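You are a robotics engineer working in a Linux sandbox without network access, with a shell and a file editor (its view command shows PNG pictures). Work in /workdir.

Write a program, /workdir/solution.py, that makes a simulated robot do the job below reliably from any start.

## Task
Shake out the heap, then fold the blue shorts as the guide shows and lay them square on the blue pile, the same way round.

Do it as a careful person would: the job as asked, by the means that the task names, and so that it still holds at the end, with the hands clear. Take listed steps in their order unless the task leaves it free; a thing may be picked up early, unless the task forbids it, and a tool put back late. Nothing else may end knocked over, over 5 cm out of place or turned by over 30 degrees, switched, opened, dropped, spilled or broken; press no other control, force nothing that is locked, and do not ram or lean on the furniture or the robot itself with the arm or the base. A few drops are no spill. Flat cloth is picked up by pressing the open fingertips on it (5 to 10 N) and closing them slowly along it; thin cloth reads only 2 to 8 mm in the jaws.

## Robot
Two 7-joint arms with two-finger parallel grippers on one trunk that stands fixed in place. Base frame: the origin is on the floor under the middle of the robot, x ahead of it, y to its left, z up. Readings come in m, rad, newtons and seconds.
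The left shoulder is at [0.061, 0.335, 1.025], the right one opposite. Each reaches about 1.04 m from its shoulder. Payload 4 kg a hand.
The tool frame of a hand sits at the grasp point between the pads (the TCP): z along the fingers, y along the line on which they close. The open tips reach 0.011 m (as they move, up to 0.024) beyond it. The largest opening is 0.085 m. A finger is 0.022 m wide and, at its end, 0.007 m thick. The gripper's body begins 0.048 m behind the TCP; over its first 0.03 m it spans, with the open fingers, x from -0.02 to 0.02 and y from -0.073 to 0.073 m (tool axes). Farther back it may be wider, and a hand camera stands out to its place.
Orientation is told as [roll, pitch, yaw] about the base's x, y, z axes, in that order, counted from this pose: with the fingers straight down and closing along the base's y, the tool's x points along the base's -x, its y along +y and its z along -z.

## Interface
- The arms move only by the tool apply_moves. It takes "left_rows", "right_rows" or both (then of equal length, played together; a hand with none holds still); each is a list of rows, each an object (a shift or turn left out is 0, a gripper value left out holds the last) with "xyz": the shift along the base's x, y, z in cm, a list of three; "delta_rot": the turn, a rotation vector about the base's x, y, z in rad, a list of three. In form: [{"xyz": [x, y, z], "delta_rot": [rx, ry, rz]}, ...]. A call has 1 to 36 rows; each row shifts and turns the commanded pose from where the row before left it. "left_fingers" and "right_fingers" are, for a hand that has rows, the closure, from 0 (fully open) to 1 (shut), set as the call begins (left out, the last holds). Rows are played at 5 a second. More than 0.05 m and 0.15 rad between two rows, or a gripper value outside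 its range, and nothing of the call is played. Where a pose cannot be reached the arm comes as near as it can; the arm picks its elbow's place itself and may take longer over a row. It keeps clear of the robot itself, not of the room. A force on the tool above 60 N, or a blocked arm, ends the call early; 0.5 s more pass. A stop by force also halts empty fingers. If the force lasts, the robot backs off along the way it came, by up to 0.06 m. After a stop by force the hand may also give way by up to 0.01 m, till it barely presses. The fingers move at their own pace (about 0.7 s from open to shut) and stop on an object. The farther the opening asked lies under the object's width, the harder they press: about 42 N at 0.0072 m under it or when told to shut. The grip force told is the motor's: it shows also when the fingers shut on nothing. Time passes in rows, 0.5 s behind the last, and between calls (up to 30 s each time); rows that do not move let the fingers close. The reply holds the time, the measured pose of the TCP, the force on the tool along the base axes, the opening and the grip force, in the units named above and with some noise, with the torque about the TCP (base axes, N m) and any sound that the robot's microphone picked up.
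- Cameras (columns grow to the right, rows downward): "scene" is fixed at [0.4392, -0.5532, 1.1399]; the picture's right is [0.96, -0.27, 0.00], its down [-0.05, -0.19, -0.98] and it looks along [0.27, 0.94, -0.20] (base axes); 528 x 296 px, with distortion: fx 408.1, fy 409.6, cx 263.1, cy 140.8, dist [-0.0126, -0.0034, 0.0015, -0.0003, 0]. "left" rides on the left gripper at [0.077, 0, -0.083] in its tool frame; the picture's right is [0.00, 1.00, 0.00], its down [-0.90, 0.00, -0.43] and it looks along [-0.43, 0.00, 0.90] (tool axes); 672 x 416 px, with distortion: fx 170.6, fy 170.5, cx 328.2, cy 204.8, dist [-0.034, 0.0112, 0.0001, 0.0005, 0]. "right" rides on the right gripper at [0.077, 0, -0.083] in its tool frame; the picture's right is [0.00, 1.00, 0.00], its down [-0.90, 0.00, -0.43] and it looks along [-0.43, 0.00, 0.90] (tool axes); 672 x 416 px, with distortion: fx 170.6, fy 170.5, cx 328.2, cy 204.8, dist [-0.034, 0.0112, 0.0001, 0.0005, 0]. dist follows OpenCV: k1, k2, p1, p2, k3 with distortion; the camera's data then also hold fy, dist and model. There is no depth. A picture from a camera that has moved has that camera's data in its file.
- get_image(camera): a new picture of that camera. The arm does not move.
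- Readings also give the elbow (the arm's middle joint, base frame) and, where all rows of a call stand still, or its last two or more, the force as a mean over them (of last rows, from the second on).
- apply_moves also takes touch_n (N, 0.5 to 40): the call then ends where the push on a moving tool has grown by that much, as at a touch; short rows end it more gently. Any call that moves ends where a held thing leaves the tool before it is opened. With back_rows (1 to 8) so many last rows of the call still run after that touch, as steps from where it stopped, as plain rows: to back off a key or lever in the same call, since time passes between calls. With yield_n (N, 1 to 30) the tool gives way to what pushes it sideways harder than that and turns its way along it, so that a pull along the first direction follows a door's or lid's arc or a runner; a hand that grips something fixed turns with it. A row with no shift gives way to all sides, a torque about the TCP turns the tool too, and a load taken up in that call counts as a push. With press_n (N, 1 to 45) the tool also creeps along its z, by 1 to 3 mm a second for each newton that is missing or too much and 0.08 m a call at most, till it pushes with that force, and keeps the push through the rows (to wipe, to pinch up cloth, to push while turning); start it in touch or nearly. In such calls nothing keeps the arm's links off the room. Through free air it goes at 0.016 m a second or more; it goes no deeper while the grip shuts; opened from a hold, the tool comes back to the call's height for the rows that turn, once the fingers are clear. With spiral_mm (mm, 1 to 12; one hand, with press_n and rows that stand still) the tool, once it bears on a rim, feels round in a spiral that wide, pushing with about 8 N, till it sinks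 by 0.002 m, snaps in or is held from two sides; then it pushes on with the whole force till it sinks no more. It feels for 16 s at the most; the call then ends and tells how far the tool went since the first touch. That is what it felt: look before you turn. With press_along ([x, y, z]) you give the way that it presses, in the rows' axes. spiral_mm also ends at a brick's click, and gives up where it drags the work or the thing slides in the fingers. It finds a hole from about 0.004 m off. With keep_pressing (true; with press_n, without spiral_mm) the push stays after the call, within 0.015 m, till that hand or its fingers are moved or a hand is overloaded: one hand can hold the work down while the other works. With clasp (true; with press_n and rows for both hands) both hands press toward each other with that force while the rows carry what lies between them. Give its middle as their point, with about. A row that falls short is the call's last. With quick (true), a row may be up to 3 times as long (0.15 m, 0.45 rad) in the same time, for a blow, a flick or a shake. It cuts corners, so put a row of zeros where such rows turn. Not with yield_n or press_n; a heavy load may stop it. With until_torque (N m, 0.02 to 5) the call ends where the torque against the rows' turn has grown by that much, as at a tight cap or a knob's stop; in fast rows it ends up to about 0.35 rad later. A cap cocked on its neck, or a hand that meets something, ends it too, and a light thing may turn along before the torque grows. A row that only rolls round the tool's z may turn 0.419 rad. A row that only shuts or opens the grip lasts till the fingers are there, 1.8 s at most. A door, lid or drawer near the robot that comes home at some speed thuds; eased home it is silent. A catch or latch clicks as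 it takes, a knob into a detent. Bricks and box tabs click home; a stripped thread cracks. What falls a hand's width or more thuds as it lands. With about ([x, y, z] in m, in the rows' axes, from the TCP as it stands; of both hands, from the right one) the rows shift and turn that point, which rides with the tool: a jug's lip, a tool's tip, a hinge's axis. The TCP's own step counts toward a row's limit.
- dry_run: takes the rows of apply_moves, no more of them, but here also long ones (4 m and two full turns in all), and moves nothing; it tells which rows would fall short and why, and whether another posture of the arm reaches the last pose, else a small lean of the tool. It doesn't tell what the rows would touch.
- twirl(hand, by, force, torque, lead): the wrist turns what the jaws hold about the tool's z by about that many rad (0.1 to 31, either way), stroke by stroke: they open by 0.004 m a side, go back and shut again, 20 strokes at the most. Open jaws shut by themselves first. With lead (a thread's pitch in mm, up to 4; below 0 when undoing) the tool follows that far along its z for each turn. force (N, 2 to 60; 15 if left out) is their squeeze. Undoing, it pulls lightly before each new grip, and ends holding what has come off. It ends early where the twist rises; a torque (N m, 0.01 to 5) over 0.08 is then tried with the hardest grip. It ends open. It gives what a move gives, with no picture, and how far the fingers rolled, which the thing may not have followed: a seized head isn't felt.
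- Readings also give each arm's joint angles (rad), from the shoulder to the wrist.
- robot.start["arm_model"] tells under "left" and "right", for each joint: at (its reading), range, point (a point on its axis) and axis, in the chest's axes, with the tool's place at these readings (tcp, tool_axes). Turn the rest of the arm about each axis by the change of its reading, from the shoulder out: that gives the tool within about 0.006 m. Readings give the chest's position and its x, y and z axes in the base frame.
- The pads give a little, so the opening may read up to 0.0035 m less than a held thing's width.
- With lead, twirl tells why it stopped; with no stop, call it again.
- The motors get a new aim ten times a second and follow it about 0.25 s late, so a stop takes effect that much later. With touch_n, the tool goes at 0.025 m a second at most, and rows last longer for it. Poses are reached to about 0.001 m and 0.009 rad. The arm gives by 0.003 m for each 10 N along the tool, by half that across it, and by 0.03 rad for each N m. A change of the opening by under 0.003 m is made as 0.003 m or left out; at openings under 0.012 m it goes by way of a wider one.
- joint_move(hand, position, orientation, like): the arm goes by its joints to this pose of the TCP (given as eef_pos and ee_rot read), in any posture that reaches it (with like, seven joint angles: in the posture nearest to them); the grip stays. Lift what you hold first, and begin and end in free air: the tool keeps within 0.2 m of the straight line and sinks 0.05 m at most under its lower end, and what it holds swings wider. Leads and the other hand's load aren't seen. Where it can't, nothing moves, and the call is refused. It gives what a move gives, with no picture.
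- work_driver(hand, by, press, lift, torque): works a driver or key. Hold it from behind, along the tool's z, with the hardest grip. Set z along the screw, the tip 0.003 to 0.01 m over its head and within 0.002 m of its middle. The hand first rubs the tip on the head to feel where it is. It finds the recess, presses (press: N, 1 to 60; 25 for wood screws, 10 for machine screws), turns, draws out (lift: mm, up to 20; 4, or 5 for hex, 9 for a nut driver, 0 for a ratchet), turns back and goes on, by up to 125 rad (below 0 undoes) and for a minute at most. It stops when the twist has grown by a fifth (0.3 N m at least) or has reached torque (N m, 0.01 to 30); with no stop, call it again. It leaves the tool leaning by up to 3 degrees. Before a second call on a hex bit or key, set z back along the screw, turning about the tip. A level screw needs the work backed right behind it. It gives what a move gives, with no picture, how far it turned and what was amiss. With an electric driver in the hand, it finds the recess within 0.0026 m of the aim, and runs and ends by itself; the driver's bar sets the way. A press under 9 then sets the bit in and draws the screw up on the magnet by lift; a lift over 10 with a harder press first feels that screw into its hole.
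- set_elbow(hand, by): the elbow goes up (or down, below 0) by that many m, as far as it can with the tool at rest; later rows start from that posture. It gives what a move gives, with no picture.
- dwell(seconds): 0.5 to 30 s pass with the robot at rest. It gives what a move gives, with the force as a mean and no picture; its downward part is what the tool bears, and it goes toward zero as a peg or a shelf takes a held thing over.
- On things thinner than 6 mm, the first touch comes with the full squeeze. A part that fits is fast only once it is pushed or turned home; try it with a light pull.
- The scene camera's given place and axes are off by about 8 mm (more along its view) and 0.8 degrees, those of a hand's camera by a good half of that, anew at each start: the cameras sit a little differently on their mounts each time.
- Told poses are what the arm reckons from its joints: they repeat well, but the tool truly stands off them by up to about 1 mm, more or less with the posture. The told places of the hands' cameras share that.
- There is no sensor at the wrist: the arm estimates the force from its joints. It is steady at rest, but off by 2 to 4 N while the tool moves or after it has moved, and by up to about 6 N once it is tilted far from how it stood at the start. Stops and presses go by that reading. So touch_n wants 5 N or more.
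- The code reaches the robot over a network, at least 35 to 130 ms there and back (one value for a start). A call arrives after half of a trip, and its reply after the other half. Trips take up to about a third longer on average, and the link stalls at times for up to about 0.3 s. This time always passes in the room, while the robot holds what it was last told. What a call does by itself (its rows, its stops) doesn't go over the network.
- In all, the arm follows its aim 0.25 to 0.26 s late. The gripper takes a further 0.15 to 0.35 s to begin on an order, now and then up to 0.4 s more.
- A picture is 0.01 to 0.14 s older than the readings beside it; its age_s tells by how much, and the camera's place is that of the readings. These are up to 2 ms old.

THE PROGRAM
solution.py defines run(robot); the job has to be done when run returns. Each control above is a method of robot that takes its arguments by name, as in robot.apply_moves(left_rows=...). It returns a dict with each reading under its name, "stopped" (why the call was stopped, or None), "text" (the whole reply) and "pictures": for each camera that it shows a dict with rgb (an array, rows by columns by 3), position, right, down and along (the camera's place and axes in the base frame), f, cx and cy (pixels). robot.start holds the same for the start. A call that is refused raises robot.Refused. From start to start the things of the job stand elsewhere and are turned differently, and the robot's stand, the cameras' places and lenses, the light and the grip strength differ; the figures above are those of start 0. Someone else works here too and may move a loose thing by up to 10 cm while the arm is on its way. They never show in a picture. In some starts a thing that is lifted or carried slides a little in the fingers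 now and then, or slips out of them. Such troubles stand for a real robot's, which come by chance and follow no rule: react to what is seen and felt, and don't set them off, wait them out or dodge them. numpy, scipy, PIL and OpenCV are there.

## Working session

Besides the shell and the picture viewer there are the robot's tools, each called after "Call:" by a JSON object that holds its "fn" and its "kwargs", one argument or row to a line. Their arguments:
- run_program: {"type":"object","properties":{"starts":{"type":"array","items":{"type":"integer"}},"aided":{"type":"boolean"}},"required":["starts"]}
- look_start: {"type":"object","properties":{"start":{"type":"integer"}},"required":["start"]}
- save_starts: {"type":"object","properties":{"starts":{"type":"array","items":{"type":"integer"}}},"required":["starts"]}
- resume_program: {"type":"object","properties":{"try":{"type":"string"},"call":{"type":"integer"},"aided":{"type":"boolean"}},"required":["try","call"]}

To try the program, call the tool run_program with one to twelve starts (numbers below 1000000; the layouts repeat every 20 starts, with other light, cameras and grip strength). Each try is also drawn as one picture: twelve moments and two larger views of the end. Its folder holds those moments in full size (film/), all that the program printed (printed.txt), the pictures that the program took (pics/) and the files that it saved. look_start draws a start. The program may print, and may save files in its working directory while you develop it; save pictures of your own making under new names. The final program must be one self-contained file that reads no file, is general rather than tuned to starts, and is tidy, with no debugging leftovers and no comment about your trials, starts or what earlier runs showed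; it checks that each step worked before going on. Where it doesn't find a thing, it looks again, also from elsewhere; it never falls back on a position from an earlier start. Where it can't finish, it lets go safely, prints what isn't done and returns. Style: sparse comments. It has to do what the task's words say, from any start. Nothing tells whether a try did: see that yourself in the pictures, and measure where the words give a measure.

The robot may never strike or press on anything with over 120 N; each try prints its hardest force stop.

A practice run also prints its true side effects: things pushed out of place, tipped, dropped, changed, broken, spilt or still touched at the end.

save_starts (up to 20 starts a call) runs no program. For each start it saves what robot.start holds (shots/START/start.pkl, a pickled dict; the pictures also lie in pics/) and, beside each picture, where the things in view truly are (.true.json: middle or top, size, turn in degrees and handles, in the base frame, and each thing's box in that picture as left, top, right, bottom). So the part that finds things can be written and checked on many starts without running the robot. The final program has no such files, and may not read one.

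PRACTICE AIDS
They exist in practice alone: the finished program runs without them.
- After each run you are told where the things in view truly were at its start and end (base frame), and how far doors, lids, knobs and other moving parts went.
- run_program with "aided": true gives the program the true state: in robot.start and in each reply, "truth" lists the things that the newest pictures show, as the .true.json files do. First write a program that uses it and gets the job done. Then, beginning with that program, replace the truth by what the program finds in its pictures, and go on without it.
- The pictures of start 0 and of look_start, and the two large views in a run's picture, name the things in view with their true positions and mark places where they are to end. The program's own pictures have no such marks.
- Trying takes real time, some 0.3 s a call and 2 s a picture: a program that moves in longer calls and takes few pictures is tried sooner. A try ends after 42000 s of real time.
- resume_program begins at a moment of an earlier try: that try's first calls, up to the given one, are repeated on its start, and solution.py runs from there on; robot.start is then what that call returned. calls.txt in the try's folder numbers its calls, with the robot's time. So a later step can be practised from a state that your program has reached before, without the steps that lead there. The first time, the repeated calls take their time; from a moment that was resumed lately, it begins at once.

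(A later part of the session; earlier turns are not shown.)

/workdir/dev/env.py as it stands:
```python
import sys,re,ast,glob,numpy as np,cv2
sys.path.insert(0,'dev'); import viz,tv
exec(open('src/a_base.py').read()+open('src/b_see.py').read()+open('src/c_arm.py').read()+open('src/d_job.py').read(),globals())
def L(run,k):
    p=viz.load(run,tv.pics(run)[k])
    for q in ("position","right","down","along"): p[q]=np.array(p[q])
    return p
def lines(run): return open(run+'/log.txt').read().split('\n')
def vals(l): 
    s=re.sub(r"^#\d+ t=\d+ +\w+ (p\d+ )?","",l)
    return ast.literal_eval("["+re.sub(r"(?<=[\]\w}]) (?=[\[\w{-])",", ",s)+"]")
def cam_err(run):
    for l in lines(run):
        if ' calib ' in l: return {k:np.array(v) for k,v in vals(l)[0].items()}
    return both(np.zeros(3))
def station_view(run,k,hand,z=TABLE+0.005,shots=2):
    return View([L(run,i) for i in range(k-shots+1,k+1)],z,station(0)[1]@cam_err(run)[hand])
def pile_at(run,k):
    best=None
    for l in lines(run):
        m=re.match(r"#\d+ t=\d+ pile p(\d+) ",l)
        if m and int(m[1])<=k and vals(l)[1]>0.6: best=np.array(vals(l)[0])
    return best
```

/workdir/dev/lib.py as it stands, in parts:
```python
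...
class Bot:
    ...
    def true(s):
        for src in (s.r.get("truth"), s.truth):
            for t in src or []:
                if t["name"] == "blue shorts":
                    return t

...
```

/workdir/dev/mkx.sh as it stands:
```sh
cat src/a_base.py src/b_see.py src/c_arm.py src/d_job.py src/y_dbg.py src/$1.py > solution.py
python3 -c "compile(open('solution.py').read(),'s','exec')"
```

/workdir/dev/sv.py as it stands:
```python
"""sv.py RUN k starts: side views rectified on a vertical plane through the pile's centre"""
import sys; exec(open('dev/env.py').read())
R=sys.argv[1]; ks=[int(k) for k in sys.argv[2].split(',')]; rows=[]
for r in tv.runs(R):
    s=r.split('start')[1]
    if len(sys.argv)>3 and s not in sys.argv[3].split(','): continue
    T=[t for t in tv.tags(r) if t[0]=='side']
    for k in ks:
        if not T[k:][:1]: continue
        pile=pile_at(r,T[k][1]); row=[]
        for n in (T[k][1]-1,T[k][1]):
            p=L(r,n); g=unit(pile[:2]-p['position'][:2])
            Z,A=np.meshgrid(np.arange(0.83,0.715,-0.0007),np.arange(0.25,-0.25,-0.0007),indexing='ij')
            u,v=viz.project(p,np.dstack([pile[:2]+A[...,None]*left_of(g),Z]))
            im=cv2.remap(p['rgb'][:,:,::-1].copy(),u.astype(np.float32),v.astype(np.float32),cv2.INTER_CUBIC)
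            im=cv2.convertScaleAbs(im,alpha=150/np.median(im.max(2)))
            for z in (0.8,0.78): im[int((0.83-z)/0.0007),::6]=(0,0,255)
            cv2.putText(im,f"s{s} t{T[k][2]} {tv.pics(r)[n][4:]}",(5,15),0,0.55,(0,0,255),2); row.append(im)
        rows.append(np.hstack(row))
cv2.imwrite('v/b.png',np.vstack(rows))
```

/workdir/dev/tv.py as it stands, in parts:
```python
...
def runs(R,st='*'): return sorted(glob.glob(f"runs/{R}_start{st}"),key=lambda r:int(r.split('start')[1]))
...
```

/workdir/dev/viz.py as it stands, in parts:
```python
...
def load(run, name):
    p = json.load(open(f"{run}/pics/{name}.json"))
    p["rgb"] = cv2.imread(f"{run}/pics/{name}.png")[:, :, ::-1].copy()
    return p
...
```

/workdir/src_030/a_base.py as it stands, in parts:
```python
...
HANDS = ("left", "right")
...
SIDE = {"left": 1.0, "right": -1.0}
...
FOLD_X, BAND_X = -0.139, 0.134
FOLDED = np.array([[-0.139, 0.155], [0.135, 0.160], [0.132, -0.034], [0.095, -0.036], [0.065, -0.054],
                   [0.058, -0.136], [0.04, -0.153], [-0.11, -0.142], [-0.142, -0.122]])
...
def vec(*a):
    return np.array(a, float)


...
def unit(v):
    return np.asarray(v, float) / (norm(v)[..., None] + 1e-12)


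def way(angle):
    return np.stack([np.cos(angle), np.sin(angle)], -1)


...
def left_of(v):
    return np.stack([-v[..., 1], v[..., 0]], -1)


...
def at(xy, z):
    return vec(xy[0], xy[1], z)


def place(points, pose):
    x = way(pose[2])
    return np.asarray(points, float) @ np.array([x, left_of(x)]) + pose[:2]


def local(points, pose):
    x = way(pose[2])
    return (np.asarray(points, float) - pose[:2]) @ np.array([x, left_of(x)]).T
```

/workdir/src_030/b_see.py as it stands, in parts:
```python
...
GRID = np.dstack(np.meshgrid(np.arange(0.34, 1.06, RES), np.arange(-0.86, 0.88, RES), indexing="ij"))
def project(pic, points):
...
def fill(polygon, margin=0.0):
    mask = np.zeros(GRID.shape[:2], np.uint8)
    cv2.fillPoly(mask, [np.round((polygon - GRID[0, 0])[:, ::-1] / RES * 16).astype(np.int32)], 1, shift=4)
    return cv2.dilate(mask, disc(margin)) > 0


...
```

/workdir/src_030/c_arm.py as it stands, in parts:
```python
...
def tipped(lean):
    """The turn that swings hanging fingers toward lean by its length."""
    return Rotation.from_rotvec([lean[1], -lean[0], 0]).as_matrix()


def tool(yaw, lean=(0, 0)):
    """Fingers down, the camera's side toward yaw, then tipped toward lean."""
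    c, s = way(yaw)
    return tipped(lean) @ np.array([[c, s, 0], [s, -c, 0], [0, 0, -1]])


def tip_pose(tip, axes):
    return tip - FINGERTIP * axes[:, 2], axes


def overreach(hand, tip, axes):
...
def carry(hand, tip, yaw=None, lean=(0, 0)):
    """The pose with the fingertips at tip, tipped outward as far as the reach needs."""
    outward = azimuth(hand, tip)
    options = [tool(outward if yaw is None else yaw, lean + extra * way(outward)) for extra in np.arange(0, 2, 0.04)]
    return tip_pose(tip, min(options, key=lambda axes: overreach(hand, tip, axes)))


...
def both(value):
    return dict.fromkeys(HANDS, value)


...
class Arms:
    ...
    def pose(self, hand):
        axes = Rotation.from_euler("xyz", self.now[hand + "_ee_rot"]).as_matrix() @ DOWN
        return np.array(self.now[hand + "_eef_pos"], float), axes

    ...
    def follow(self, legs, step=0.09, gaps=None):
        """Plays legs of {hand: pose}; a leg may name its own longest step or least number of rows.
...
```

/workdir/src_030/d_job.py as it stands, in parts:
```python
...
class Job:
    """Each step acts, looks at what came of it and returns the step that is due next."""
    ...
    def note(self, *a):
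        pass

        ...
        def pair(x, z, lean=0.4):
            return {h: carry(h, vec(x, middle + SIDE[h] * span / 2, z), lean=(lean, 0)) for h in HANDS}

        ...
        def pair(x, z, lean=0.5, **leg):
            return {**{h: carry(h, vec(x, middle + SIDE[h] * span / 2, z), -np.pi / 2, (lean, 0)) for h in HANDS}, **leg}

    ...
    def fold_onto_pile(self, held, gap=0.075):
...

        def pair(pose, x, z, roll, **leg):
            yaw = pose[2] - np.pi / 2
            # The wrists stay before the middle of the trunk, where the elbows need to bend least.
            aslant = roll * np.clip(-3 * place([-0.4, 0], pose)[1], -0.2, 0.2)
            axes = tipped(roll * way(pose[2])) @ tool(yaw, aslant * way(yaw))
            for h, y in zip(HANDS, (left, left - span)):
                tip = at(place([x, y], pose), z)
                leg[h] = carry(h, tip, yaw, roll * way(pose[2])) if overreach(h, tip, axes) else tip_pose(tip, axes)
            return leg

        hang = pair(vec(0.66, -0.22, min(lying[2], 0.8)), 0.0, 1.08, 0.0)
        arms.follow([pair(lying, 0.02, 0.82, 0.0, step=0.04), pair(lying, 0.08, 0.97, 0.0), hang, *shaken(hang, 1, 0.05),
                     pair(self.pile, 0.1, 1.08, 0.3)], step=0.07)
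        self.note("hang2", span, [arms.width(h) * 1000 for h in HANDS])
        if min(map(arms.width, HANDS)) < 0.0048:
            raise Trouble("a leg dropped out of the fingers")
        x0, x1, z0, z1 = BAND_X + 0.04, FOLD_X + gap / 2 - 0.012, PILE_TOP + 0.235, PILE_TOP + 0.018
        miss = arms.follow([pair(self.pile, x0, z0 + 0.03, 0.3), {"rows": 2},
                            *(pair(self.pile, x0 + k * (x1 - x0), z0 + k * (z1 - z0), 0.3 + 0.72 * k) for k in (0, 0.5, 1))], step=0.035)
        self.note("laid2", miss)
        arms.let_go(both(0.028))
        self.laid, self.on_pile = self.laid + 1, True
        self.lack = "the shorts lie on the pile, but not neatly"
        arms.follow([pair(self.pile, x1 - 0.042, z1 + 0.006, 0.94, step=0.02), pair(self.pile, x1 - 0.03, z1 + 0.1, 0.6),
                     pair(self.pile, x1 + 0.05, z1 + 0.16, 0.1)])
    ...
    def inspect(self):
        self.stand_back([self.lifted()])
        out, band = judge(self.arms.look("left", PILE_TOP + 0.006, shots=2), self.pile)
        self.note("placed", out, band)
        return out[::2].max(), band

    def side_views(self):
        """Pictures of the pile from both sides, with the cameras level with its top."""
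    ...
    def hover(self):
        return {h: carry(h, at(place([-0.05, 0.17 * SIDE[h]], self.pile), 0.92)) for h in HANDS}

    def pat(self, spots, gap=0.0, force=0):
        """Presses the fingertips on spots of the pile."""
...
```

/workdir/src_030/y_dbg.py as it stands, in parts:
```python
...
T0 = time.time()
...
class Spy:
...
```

View /workdir/v/b.png

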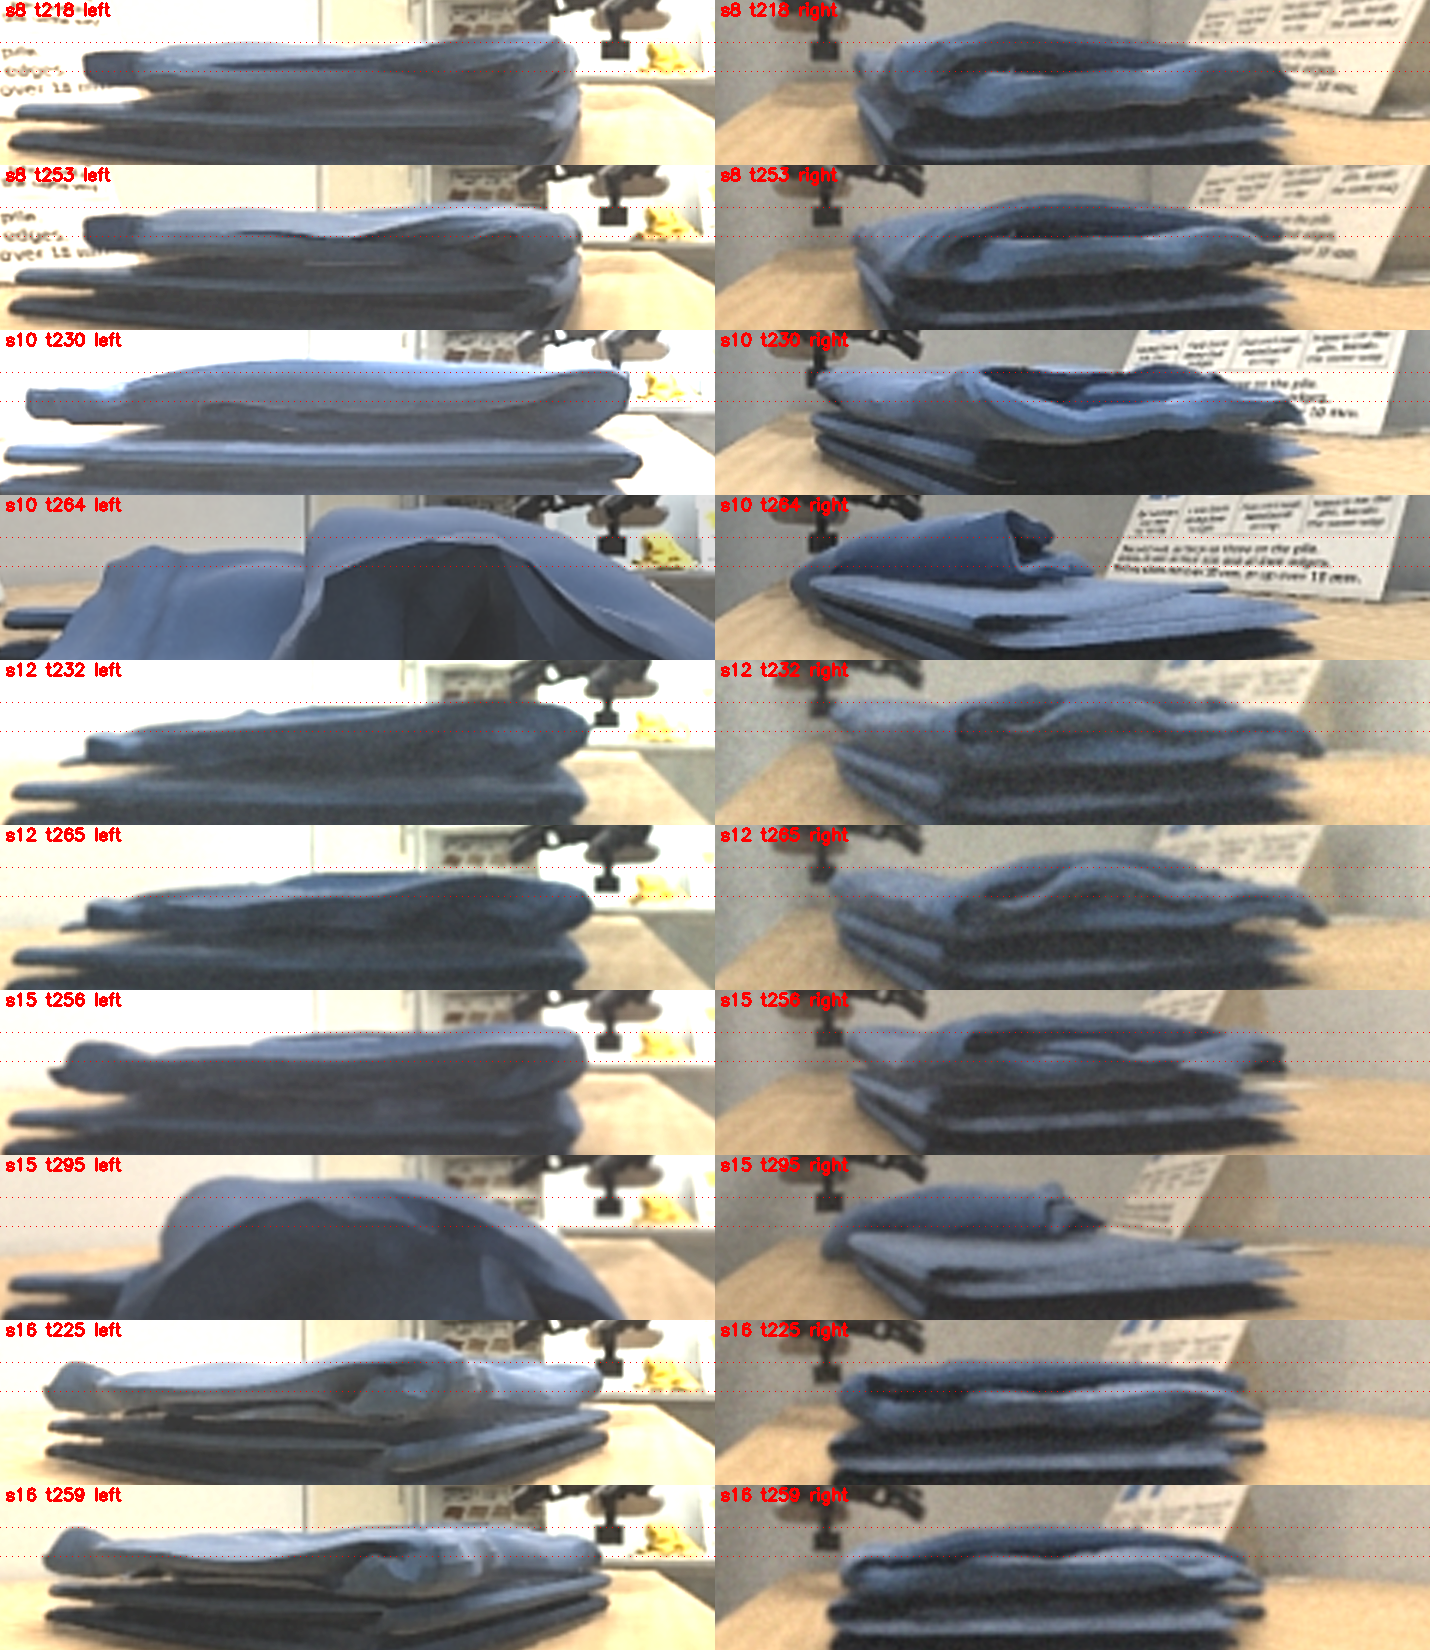

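```bash
cd /workdir && python3 - <<'E'
s=open('src/d_job.py').read()
a=s.index("        def pair(pose, x, z, roll, **leg):")
b=s.index("        hang = pair(vec(0.66, -0.22")
body=s[a:b]
s=s[:a]+"        pair = partial(self.on_fold, (left, left - span))\n"+s[b:]
a=s.index("        x0, x1, z0, z1 = BAND_X")
s=s[:a]+'''        return self.lay(pair, gap)

    def on_fold(self, holds, pose, x, z, roll, **leg):
        """A leg for both hands on a line across pose, at x and at the height z."""
        yaw = pose[2] - np.pi / 2
        # The wrists stay before the middle of the trunk, where the elbows need to bend least.
        aslant = roll * np.clip(-3 * place([-0.4, 0], pose)[1], -0.2, 0.2)
        axes = tipped(roll * way(pose[2])) @ tool(yaw, aslant * way(yaw))
        for h, y in zip(HANDS, holds):
            tip = at(place([x, y], pose), z)
            leg[h] = carry(h, tip, yaw, roll * way(pose[2])) if overreach(h, tip, axes) else tip_pose(tip, axes)
        return leg

    def lay(self, pair, gap):
        """Draws the hanging shorts over the pile from its waistband to its fold."""
        arms = self.arms
'''+s[a:]
open('src/d_job.py','w').write(s)
E
cat > src/z_res.py <<'E'


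CASES = {12: (vec(0.65, 0.044, 0.147), {'left': vec(0.005, 0.002, 0.001), 'right': vec(-0.002, -0.001, -0.0)}, 0.1105, 0.199),
         8: (vec(0.672, 0.033, 0.019), {'left': vec(-0.002, -0.004, -0.0), 'right': vec(-0.001, -0.002, -0.0)}, 0.115, 0.208)}


def run(robot):
    spy = Spy(robot, 9000)
    job = Job(spy)
    arms = job.arms
    job.pile, arms.camera_error, left, span = CASES[12 if robot.start["clock"] > 200 else 8]
    arms.holding = set(HANDS)
    def top():
        t = [t for t in spy.truth or [] if t["name"] == "blue shorts"]
        print(t[0]["top_z"] if t else None, end=" ")
    try:
        job.lay(partial(job.on_fold, (left, left - span)), 0.075)
        arms.follow([job.hover()], gaps=both(0.0))
        job.note("pat"); top()
        for rnd, (gap, force) in enumerate(((0.0, 0), (0.02, 9))):
            print("| round", rnd, end=" ")
            for x, y in ((-0.122, -0.11), (-0.085, -0.10), (-0.045, -0.088), (-0.005, -0.072), (0.035, -0.055), (0.075, -0.035), (0.115, -0.022)):
                job.pat({"left": [x, 0.135], "right": [x, y]}, gap, force); top()
            arms.follow([job.hover()])
            job.side_views()
            arms.follow([job.hover(), {"rows": 4}], gaps=both(0.02))
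        job.inspect()
    except Exception:
        print(traceback.format_exc()[-700:])
    print("real", int(time.time() - T0))
E
sh dev/mkx.sh z_res
```

```text
(no output)
```

Call:
{"fn": "resume_program", "kwargs": {
  "try": "030_start12",
  "call": 95,
  "aided": true
}}

```text
start 12: the program ran to its end; ended at 313 s after 72 calls; force stops 0; side effects: none; picture: runs/031_start12/film.png
truly, at the start (base frame, m): blue shorts middle [0.641, 0.435, 0.767], its own corners (two of the hem, then the upper outer ends) [[0.619, 0.484, 0.736], [0.604, 0.354, 0.736], [0.617, 0.365, 0.763], [0.591, 0.42, 0.737]], the middle of its top edge [0.672, 0.358, 0.803], 21% lying open; folded blue shorts middle [0.648, 0.044, 0.759], turned -81.0 degrees; folded blue shorts middle [0.639, 0.044, 0.743], turned -82.0 degrees
truly, at the end (base frame, m): blue shorts middle [0.635, 0.05, 0.777], its own corners (two of the hem, then the upper outer ends) [[0.747, -0.074, 0.777], [0.714, -0.084, 0.768], [0.777, 0.023, 0.785], [0.778, 0.01, 0.772]], the middle of its top edge [0.771, 0.181, 0.767], 31% lying open; folded blue shorts middle [0.648, 0.044, 0.759], turned -81.0 degrees; folded blue shorts middle [0.639, 0.044, 0.743], turned -82.0 degrees
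0.807 | round 0 0.807 0.807 0.805 0.805 0.804 0.801 0.797 | round 1 0.797 0.797 0.797 0.797 0.796 0.795 0.795 real 1311
```

```bash
cd /workdir && cat >> dev/env.py <<'E'
_pile_at,_cam_err=pile_at,cam_err
def _src(run):
    m=re.search(r'start(\d+)',run); return 'runs/030_start'+m[1]
def pile_at(run,k):
    p=_pile_at(run,k); return p if p is not None else _pile_at(_src(run),30)
def cam_err(run):
    return _cam_err(run if any(' calib ' in l for l in lines(run)) else _src(run))
E
python3 dev/sv.py 031 0,1; cp v/b.png v/a.png; python3 dev/pv.py 031 0; python3 - <<'E'
import cv2,numpy as np
a=cv2.imread('/workdir/v/a.png'); b=cv2.imread('/workdir/v/b.png'); b=cv2.resize(b,None,fx=a.shape[0]/b.shape[0],fy=a.shape[0]/b.shape[0])
cv2.imwrite('/workdir/v/b.png',np.hstack([a,b[:a.shape[0]]]))
E
```

```text
(no output)
```

View /workdir/v/b.png

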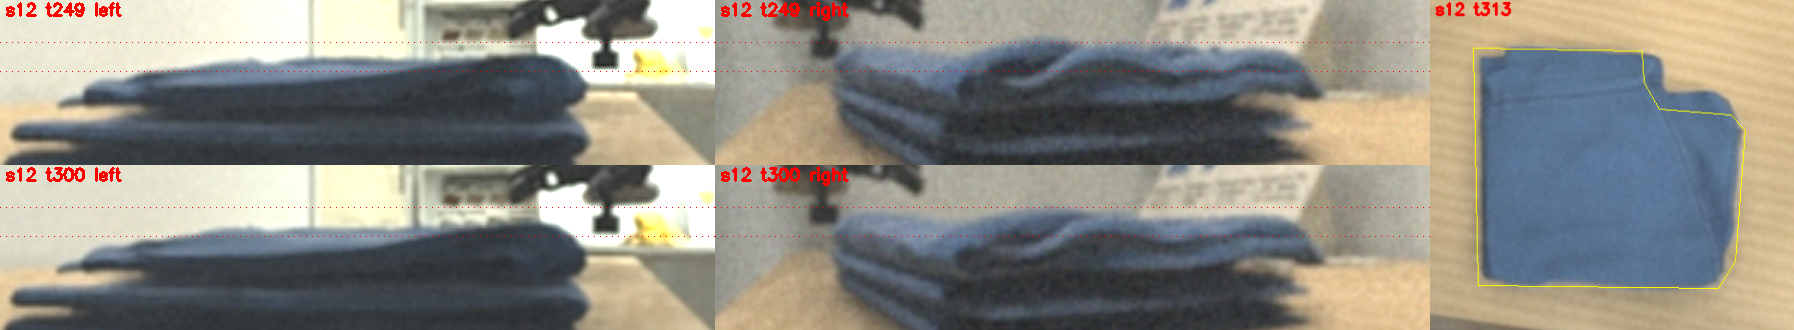

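```bash
cd /workdir && cat > dev/sk.py <<'E'
import sys; exec(open('dev/env.py').read())
def hull(pics,pile,errs):
    cells=GRID[::4,::4][fill(place(FOLDED,pile),0.004)[::4,::4]]
    zs=np.arange(0.775,0.86,0.001); H=[]
    for pic,e in zip(pics,errs):
        pic=dict(pic,position=pic['position']-e)
        red,_,blue=cv2.split(cv2.GaussianBlur(pic['rgb'].astype(np.float32),(0,0),0.7))
        P=np.concatenate([np.broadcast_to(cells,(len(zs),*cells.shape)),np.broadcast_to(zs[:,None,None],(len(zs),len(cells),1))],2)
        u,v=project(pic,P)
        b=cv2.remap((blue-red)/(blue+red+15),u,v,cv2.INTER_LINEAR)>THR
        H.append(zs[0]+0.001*np.cumprod(b,0).sum(0))
    return cells,np.array(H)
THR=float(sys.argv[2]) if len(sys.argv)>2 else 0.1
for R in sys.argv[1].split(','):
  for r in tv.runs(R):
    ls=lines(r)
    for i,l in enumerate(ls):
        m=re.match(r"#\d+ t=\d+ side p(\d+)",l)
        if not m: continue
        k=int(m[1]); pile=pile_at(r,k); z=float(ls[i+1].split()[-1]) if 'true' in ls[i+1] else 0
        errs=[tool(-1.15*SIDE[h]+np.pi,1.15*way(-1.15*SIDE[h]))@cam_err(r)[h] for h in HANDS]
        cells,H=hull([L(r,k-1),L(r,k)],pile,errs); h=H.min(0)
        print(r[5:],'true %.3f'%z,'hull %+.0f'%(1000*(h.max()-z)),'L %+.0f R %+.0f'%tuple(1000*(H.max(1)-z)),'ez',np.round(np.array(errs)[:,2]*1000),'at',local(cells[h>=h.max()-0.001].mean(0),pile).round(2),'med %.3f'%np.median(h))
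E
python3 dev/sk.py 030,031
```

```text
030_start4 true 0.801 hull +0 L +1 R +8 ez [ 0. -1.] at [0.08 0.02] med 0.775
030_start4 true 0.800 hull -4 L -4 R +6 ez [ 0. -1.] at [ 0.01 -0.05] med 0.787
030_start7 true 0.803 hull -4 L -1 R -2 ez [-8. -4.] at [ 0.02 -0.1 ] med 0.775
030_start7 true 0.799 hull +1 L +3 R +2 ez [-8. -4.] at [ 0.06 -0.02] med 0.778
030_start8 true 0.806 hull -13 L -12 R +2 ez [2. 1.] at [0.09 0.02] med 0.775
030_start8 true 0.804 hull -11 L -11 R +8 ez [2. 1.] at [0.12 0.02] med 0.775
030_start10 true 0.801 hull -6 L +14 R +8 ez [-0.  2.] at [-0.   -0.12] med 0.775
030_start10 true 0.813 hull +2 L +18 R +14 ez [-0.  2.] at [-0.01  0.07] med 0.775
030_start11 true 0.800 hull -2 L +19 R -1 ez [ 7. -7.] at [-0.1  -0.02] med 0.775
030_start11 true 0.798 hull +0 L +5 R +1 ez [ 7. -7.] at [-0.11 -0.01] med 0.775
030_start12 true 0.807 hull -18 L -3 R +0 ez [-5.  2.] at [0.13 0.01] med 0.775
030_start12 true 0.806 hull -6 L -4 R +4 ez [-5.  2.] at [ 0.05 -0.05] med 0.775
030_start13 true 0.806 hull -3 L -2 R -1 ez [-3. -4.] at [ 0.1  -0.03] med 0.775
030_start13 true 0.799 hull -1 L +5 R -1 ez [-3. -4.] at [-0.12  0.04] med 0.790
030_start15 true 0.805 hull -30 L -30 R +9 ez [-2.  7.] at [-0.01  0.02] med 0.775
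030_start15 true 0.810 hull -13 L +7 R -5 ez [-2.  7.] at [-0.08  0.02] med 0.775
030_start16 true 0.803 hull -2 L +12 R +0 ez [5. 0.] at [-0.07  0.03] med 0.775
030_start16 true 0.801 hull -5 L -4 R +0 ez [5. 0.] at [-0.05 -0.1 ] med 0.775
030_start17 true 0.801 hull -3 L +0 R -2 ez [-0. -2.] at [0.03 0.  ] med 0.775
030_start17 true 0.799 hull -4 L -4 R -3 ez [-0. -2.] at [ 0.02 -0.02] med 0.775
031_start12 true 0.797 hull -4 L -2 R +6 ez [-5.  2.] at [0.01 0.05] med 0.775
031_start12 true 0.795 hull -5 L -1 R +3 ez [-5.  2.] at [0.01 0.06] med 0.775
```

```bash
cd /workdir && cat > dev/sk.py <<'E'
import sys; exec(open('dev/env.py').read())
def hull(pics,pile,errs):
    cells=GRID[::4,::4][fill(place(FOLDED,pile),0.004)[::4,::4]]
    zs=np.arange(0.775,0.86,0.001); H=[]; M=[]
    P=np.stack(np.broadcast_arrays(*cells.T,zs[:,None]),-1)
    for pic,e in zip(pics,errs):
        pic=dict(pic,position=pic['position']-e)
        red,_,blue=cv2.split(cv2.GaussianBlur(pic['rgb'].astype(np.float32),(0,0),0.7))
        u,v=project(pic,P)
        tint=(blue-red)/(blue+red+15)
        n,lab=cv2.connectedComponents(cv2.morphologyEx((tint>THR).astype(np.uint8),cv2.MORPH_CLOSE,np.ones((3,3))))
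        ids=lab[np.round(v[0]).astype(int),np.round(u[0]).astype(int)]
        m=lab==1+np.bincount(ids,minlength=2)[1:].argmax()
        m=np.maximum.accumulate(m[::-1],0)[::-1]
        M.append(m)
        H.append(zs[0]+0.001*cv2.remap(m.astype(np.float32),u,v,cv2.INTER_LINEAR).sum(0))
    return cells,np.array(H)
THR=float(sys.argv[2]) if len(sys.argv)>2 else 0.1
for R in sys.argv[1].split(','):
  for r in tv.runs(R):
    ls=lines(r)
    for i,l in enumerate(ls):
        m=re.match(r"#\d+ t=\d+ side p(\d+)",l)
        if not m: continue
        k=int(m[1]); pile=pile_at(r,k); z=float(ls[i+1].split()[-1]) if 'true' in ls[i+1] else 0
        errs=[tool(-1.15*SIDE[h]+np.pi,1.15*way(-1.15*SIDE[h]))@cam_err(r)[h] for h in HANDS]
        cells,H=hull([L(r,k-1),L(r,k)],pile,errs); h=H.min(0)
        print(r[5:],'true %.3f'%z,'hull %+.0f'%(1000*(h.max()-z)),'L %+.0f R %+.0f'%tuple(1000*(H.max(1)-z)),'ez',np.round(np.array(errs)[:,2]*1000),'at',local(cells[h>=h.max()-0.001].mean(0),pile).round(2),'med %.3f'%np.median(h), 'rel %.0f'%(1000*(h.max()-np.median(h))))
E
python3 dev/sk.py 030,031 0.1
```

```text
030_start4 true 0.801 hull +1 L +2 R +7 ez [ 0. -1.] at [0.09 0.03] med 0.797 rel 5
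030_start4 true 0.800 hull -3 L -3 R +6 ez [ 0. -1.] at [ 0.02 -0.06] med 0.790 rel 7
030_start7 true 0.803 hull -2 L +2 R -0 ez [-8. -4.] at [0.07 0.01] med 0.797 rel 4
030_start7 true 0.799 hull +2 L +4 R +4 ez [-8. -4.] at [ 0.06 -0.03] med 0.791 rel 9
030_start8 true 0.806 hull -12 L -12 R +15 ez [2. 1.] at [0.08 0.04] med 0.775 rel 19
030_start8 true 0.804 hull -10 L -9 R +10 ez [2. 1.] at [0.07 0.04] med 0.775 rel 19
030_start10 true 0.801 hull +5 L +15 R +7 ez [-0.  2.] at [0.08 0.01] med 0.799 rel 7
030_start10 true 0.813 hull +3 L +19 R +14 ez [-0.  2.] at [-0.03  0.04] med 0.788 rel 28
030_start11 true 0.800 hull -0 L +19 R -0 ez [ 7. -7.] at [-0.11  0.06] med 0.792 rel 8
030_start11 true 0.798 hull -3 L +3 R +1 ez [ 7. -7.] at [ 0.   -0.13] med 0.784 rel 11
030_start12 true 0.807 hull -7 L -3 R +12 ez [-5.  2.] at [-0.11 -0.14] med 0.775 rel 25
030_start12 true 0.806 hull -4 L -3 R +12 ez [-5.  2.] at [-0.   -0.05] med 0.789 rel 14
030_start13 true 0.806 hull -3 L -2 R -1 ez [-3. -4.] at [ 0.1  -0.03] med 0.795 rel 8
030_start13 true 0.799 hull +0 L +5 R +1 ez [-3. -4.] at [-0.12  0.05] med 0.791 rel 8
030_start15 true 0.805 hull -3 L +5 R +10 ez [-2.  7.] at [-0.05 -0.02] med 0.794 rel 8
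030_start15 true 0.810 hull -5 L +8 R -3 ez [-2.  7.] at [-0.03  0.14] med 0.775 rel 30
030_start16 true 0.803 hull -1 L +11 R +1 ez [5. 0.] at [-0.06  0.04] med 0.775 rel 27
030_start16 true 0.801 hull -6 L -5 R +3 ez [5. 0.] at [ 0.01 -0.09] med 0.775 rel 20
030_start17 true 0.801 hull -2 L +5 R -1 ez [-0. -2.] at [0.06 0.05] med 0.785 rel 14
030_start17 true 0.799 hull -3 L -2 R -1 ez [-0. -2.] at [ 0.03 -0.03] med 0.778 rel 18
031_start12 true 0.797 hull -3 L -2 R +7 ez [-5.  2.] at [-0.    0.08] med 0.788 rel 6
031_start12 true 0.795 hull -3 L -1 R +4 ez [-5.  2.] at [0.01 0.11] med 0.784 rel 7
```

```bash
cd /workdir && cat > dev/sk.py <<'E'
import sys; exec(open('dev/env.py').read())
def skyline(pic,pile,error):
    pic=dict(pic,position=pic['position']-error)
    across=left_of(unit(pile[:2]-pic['position'][:2]))
    line=pile[:2]+np.arange(-0.2,0.2,0.004)[:,None]*across
    zs=np.arange(0.765,0.84,0.001)
    u,v=project(pic,np.stack(np.broadcast_arrays(*line.T,zs[:,None]),-1))
    red,_,blue=cv2.split(cv2.remap(cv2.GaussianBlur(pic['rgb'].astype(np.float32),(0,0),0.6),u,v,cv2.INTER_LINEAR))
    tint=(blue-red)/(blue+red+15)
    thr=W*np.median(tint[:20,20:-20])+(1-W)*np.median(tint[-20:])
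    top=zs[np.cumsum(np.where(tint>thr,1,-2),0).argmax(0)]
    from scipy.ndimage import median_filter
    return median_filter(top,5),thr
W=float(sys.argv[2]) if len(sys.argv)>2 else 0.4
E=[]
for R in sys.argv[1].split(','):
  for r in tv.runs(R):
    ls=lines(r)
    for i,l in enumerate(ls):
        m=re.match(r"#\d+ t=\d+ side p(\d+)",l)
        if not m: continue
        k=int(m[1]); pile=pile_at(r,k); z=float(ls[i+1].split()[-1]) if 'true' in ls[i+1] else 0
        errs=[tool(-1.15*SIDE[h]+np.pi,1.15*way(-1.15*SIDE[h]))@cam_err(r)[h] for h in HANDS]
        S=[skyline(L(r,k-1+j),pile,errs[j]) for j in (0,1)]; p=np.array([s[0].max() for s in S])
        E.append(1000*(p-z))
        if len(sys.argv)<4: print(r[5:],'true %.3f'%z,'seen %.3f'%p.mean(),'L %+.0f R %+.0f'%tuple(1000*(p-z)),'thr',np.round([s[1] for s in S],2))
E=np.array(E)[[abs(e).max()<12 for e in E]]; print(W,len(E),E.mean(0).round(1),E.std(0).round(1),E.mean(1).std().round(1))
E
python3 dev/sk.py 030,031 0.4; for w in 0.25 0.33 0.5; do python3 dev/sk.py 030,031 $w q; done
```

```text
030_start4 true 0.801 seen 0.809 L +13 R +3 thr [0.01 0.05]
030_start4 true 0.800 seen 0.800 L -3 R +2 thr [0.02 0.05]
030_start7 true 0.803 seen 0.812 L +20 R -2 thr [0.02 0.04]
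030_start7 true 0.799 seen 0.802 L +3 R +2 thr [0.05 0.04]
030_start8 true 0.806 seen 0.810 L +1 R +7 thr [-0.02  0.02]
030_start8 true 0.804 seen 0.806 L +0 R +5 thr [-0.02  0.02]
030_start10 true 0.801 seen 0.814 L +22 R +3 thr [0.01 0.06]
030_start10 true 0.813 seen 0.821 L +11 R +5 thr [0.03 0.04]
030_start11 true 0.800 seen 0.810 L +18 R +2 thr [0.03 0.03]
030_start11 true 0.798 seen 0.809 L +21 R +1 thr [0.03 0.05]
030_start12 true 0.807 seen 0.810 L +0 R +5 thr [0.   0.01]
030_start12 true 0.806 seen 0.806 L -4 R +5 thr [0.01 0.02]
030_start13 true 0.806 seen 0.811 L +13 R -3 thr [0.03 0.07]
030_start13 true 0.799 seen 0.800 L +4 R -1 thr [0.05 0.08]
030_start15 true 0.805 seen 0.810 L +6 R +4 thr [-0.02  0.  ]
030_start15 true 0.810 seen 0.810 L +7 R -6 thr [-0. -0.]
030_start16 true 0.803 seen 0.808 L +10 R +0 thr [-0.03 -0.  ]
030_start16 true 0.801 seen 0.801 L -1 R +1 thr [-0.02  0.  ]
030_start17 true 0.801 seen 0.804 L +6 R +0 thr [-0.03 -0.01]
030_start17 true 0.799 seen 0.798 L -2 R +1 thr [-0.01 -0.01]
031_start12 true 0.797 seen 0.800 L +0 R +5 thr [0.02 0.02]
031_start12 true 0.795 seen 0.796 L +0 R +3 thr [0.02 0.02]
0.4 16 [2.4 2.4] [4.4 3.1] 2.2
0.25 6 [4.3 3.2] [4.2 3.9] 2.4
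0.33 14 [3.  3.1] [4.1 3.1] 2.0
0.5 18 [1.7 1.3] [4.3 3.3] 2.3
```

```bash
cd /workdir && ls shots/3 shots/3/pics; python3 -c "
import json,glob
for f in glob.glob('shots/3/pics/*.true.json')[:3]:
    print(f); 
    d=json.load(open(f))
    for t in (d if isinstance(d,list) else d.get('things',d)): print('  ',t)
" | cut -c1-420; python3 - <<'E'
exec(open('dev/env.py').read())
for r in tv.runs('030')+tv.runs('031'):
    ls=lines(r)
    tp=[l for l in (ls if '030' in r else lines('runs/030_start12')) if 'true [[[' in l][0]; c,yaw=ast.literal_eval(tp.split('true ')[1])[0]
    pose=vec(c[0],c[1],np.radians(yaw+90))
    for i,l in enumerate(ls):
        if re.match(r"#\d+ t=\d+ placed p",l):
            t=ast.literal_eval('['+re.sub(r"\] \[","], [",re.search(r"true (\[\[.*\])",ls[i+1])[1])+']')
            pts=np.array(t[0]+[t[1]])
            print(r[5:].ljust(12), 'H0 H1 W0 W1 N',np.round(local(pts[:,:2],pose)*1000).astype(int).tolist(),'pile est',np.round(local(pile_at(r,int(l.split(' p')[2].split()[0]))[:2],pose)*1000)); break
E
```

```text
shots/3:
pics
start.pkl

shots/3/pics:
000_left.json
000_left.png
000_left.true.json
000_right.json
000_right.png
000_right.true.json
000_scene.json
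000_scene.png
000_scene.true.json
shots/3/pics/000_scene.true.json
   {'name': 'blue shorts', 'centre': [0.641, 0.435, 0.767], 'corners': [[0.515, 0.557, 0.746], [0.597, 0.278, 0.743], [0.775, 0.392, 0.756], [0.75, 0.502, 0.766]], 'top_z': 0.844, 'own_corners': [[0.619, 0.484, 0.736], [0.604, 0.354, 0.736], [0.617, 0.365, 0.763], [0.591, 0.42, 0.737]], 'lies_open': 0.21, 'neck': [0.672, 0.358, 0.803], 'box': [163, 173, 273, 234]}
   {'name': 'folded blue shorts', 'centre': [0.653, -0.045, 0.759], 'size': [0.317, 0.278, 0.016], 'yaw': -97.0, 'tilt': 0, 'foot_top_z': [0.751, 0.767], 'box': [211, 246, 401, 299]}
   {'name': 'folded blue shorts', 'centre': [0.642, -0.041, 0.743], 'size': [0.317, 0.278, 0.016], 'yaw': -98.0, 'tilt': 0, 'foot_top_z': [0.732, 0.753]}
shots/3/pics/000_right.true.json
   {'name': 'blue shorts', 'centre': [0.641, 0.435, 0.767], 'corners': [[0.515, 0.557, 0.746], [0.597, 0.278, 0.743], [0.775, 0.392, 0.756], [0.75, 0.502, 0.766]], 'top_z': 0.844, 'own_corners': [[0.619, 0.484, 0.736], [0.604, 0.354, 0.736], [0.617, 0.365, 0.763], [0.591, 0.42, 0.737]], 'lies_open': 0.21, 'neck': [0.672, 0.358, 0.803], 'box': [407, 220, 523, 285]}
   {'name': 'folded blue shorts', 'centre': [0.653, -0.045, 0.759], 'size': [0.317, 0.278, 0.016], 'yaw': -97.0, 'tilt': 0, 'foot_top_z': [0.751, 0.767], 'box': [234, 218, 350, 300]}
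   {'name': 'folded blue shorts', 'centre': [0.642, -0.041, 0.743], 'size': [0.317, 0.278, 0.016], 'yaw': -98.0, 'tilt': 0, 'foot_top_z': [0.732, 0.753], 'box': [242, 215, 351, 241]}
shots/3/pics/000_left.true.json
   {'name': 'blue shorts', 'centre': [0.641, 0.435, 0.767], 'corners': [[0.515, 0.557, 0.746], [0.597, 0.278, 0.743], [0.775, 0.392, 0.756], [0.75, 0.502, 0.766]], 'top_z': 0.844, 'own_corners': [[0.619, 0.484, 0.736], [0.604, 0.354, 0.736], [0.617, 0.365, 0.763], [0.591, 0.42, 0.737]], 'lies_open': 0.21, 'neck': [0.672, 0.358, 0.803], 'box': [272, 230, 367, 299]}
   {'name': 'folded blue shorts', 'centre': [0.653, -0.045, 0.759], 'size': [0.317, 0.278, 0.016], 'yaw': -97.0, 'tilt': 0, 'foot_top_z': [0.751, 0.767], 'box': [126, 230, 226, 294]}
   {'name': 'folded blue shorts', 'centre': [0.642, -0.041, 0.743], 'size': [0.317, 0.278, 0.016], 'yaw': -98.0, 'tilt': 0, 'foot_top_z': [0.732, 0.753], 'box': [134, 227, 229, 266]}
030_start1   H0 H1 W0 W1 N [[182, 103], [61, -125], [126, -29], [173, 152], [124, 157]] pile est [3. 1.]
030_start4   H0 H1 W0 W1 N [[92, -101], [43, -138], [137, -34], [128, -35], [136, 148]] pile est [3. 1.]
030_start7   H0 H1 W0 W1 N [[86, -102], [45, -143], [128, -34], [128, -38], [134, 149]] pile est [ 2. -1.]
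030_start8   H0 H1 W0 W1 N [[92, -98], [48, -137], [129, -64], [118, -54], [138, 112]] pile est [ 2. -0.]
030_start10  H0 H1 W0 W1 N [[84, -119], [15, -149], [143, -37], [128, -48], [142, 139]] pile est [2. 0.]
030_start11  H0 H1 W0 W1 N [[73, -129], [29, -123], [136, -16], [121, -40], [131, 128]] pile est [2. 0.]
030_start12  H0 H1 W0 W1 N [[80, -131], [46, -134], [124, -40], [119, -51], [143, 115]] pile est [ 2. -0.]
030_start13  H0 H1 W0 W1 N [[91, -90], [57, -125], [125, -48], [138, -3], [141, 130]] pile est [3. 1.]
030_start15  H0 H1 W0 W1 N [[87, -96], [54, -110], [112, -48], [126, -17], [126, 134]] pile est [ 1. -0.]
030_start16  H0 H1 W0 W1 N [[90, -93], [51, -125], [122, -23], [129, 13], [117, 158]] pile est [3. 1.]
030_start17  H0 H1 W0 W1 N [[86, -122], [54, -133], [125, -38], [130, -25], [140, 142]] pile est [1. 2.]
031_start12  H0 H1 W0 W1 N [[79, -132], [45, -137], [124, -41], [123, -54], [143, 116]] pile est [ 2. -0.]
```

```bash
cd /workdir && python3 dev/tv.py 030 '13:survey:*,1:survey:3,1:survey:4,1:survey:5,1:survey:6,1:survey:7,1:survey:8' - 0.0021 5; grep -hE " (waist|band|nowaist) p" runs/030_start13/log.txt runs/030_start1/log.txt | cut -c1-230
```

```text
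#44 t=119 waist p10 [0.643, -0.604, 0.426] 0.944 [[-0.007, 0.18], [0.01, -0.185]] True None [[0.404, 0.333], [0.213, -0.217]]
#54 t=145 waist p13 [0.46, -0.354, -0.0] 0.989 [[0.003, 0.187], [0.02, -0.188]] True [[0.44, 0.051], [0.45, -0.044]] [[0.461, 0.258], [0.448, -0.279]]
#64 t=168 waist p16 [0.452, -0.366, -0.03] 1.0 [[0.013, 0.184], [0.009, -0.189]] True [[0.434, 0.047], [0.452, -0.043]] [[0.454, 0.255], [0.447, -0.281]]
#74 t=190 waist p19 [0.462, -0.363, -0.04] 0.986 [[0.003, 0.182], [0.019, -0.189]] True [[0.425, 0.051], [0.44, -0.032]] [[0.441, 0.252], [0.44, -0.276]]
#74 t=190 nowaist p19 0.986
#87 t=222 waist p22 [0.444, -0.434, 0.043] 0.836 [[0.005, 0.182], [0.009, -0.176]] True [[0.29, 0.0], [0.29, 0.0]] [[0.454, 0.292], [0.447, -0.311]]
#97 t=247 waist p25 [0.464, -0.366, -0.005] 0.977 [[0.004, 0.181], [0.014, -0.182]] True [[0.439, 0.07], [0.453, -0.051]] [[0.433, 0.31], [0.459, -0.285]]
#107 t=269 waist p28 [0.45, -0.368, -0.0] 0.994 [[0.02, 0.187], [0.019, -0.182]] True [[0.438, 0.054], [0.448, -0.06]] [[0.44, 0.298], [0.446, -0.294]]
#45 t=109 waist p10 [0.562, -0.569, 0.275] 0.993 [[-0.004, 0.18], [0.005, -0.193]] True [[0.273, -0.005], [0.273, -0.005]] [[0.426, 0.322], [0.28, -0.27]]
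#55 t=132 waist p13 [0.464, -0.355, -0.03] 0.997 [[-0.0, 0.189], [0.009, -0.188]] True [[0.445, 0.053], [0.447, -0.033]] [[0.435, 0.302], [0.453, -0.271]]
#119 t=260 band p28 None 0.242
#119 t=260 nowaist p28 0.242
#132 t=289 band p31 [[0.494, -0.302], [0.522, -0.617]] 0.993
#142 t=312 band p34 [[0.466, -0.224], [0.473, -0.507]] 0.963
#152 t=334 waist p37 [0.46, -0.363, 0.03] 0.905 [[0.025, 0.175], [0.01, -0.165]] True [[0.429, 0.081], [0.449, -0.029]] [[0.473, 0.206], [0.46, -0.222]]
#162 t=356 waist p40 [0.462, -0.374, 0.049] 0.974 [[0.035, 0.184], [0.005, -0.166]] True [[0.445, 0.061], [0.453, -0.044]] [[0.444, 0.25], [0.448, -0.248]]
#162 t=356 nowaist p40 0.974
#175 t=387 waist p43 [0.443, -0.443, 0.034] 0.994 [[0.024, 0.181], [0.005, -0.184]] True [[0.281, 0.001], [0.281, 0.001]] [[0.459, 0.289], [0.444, -0.308]]
```

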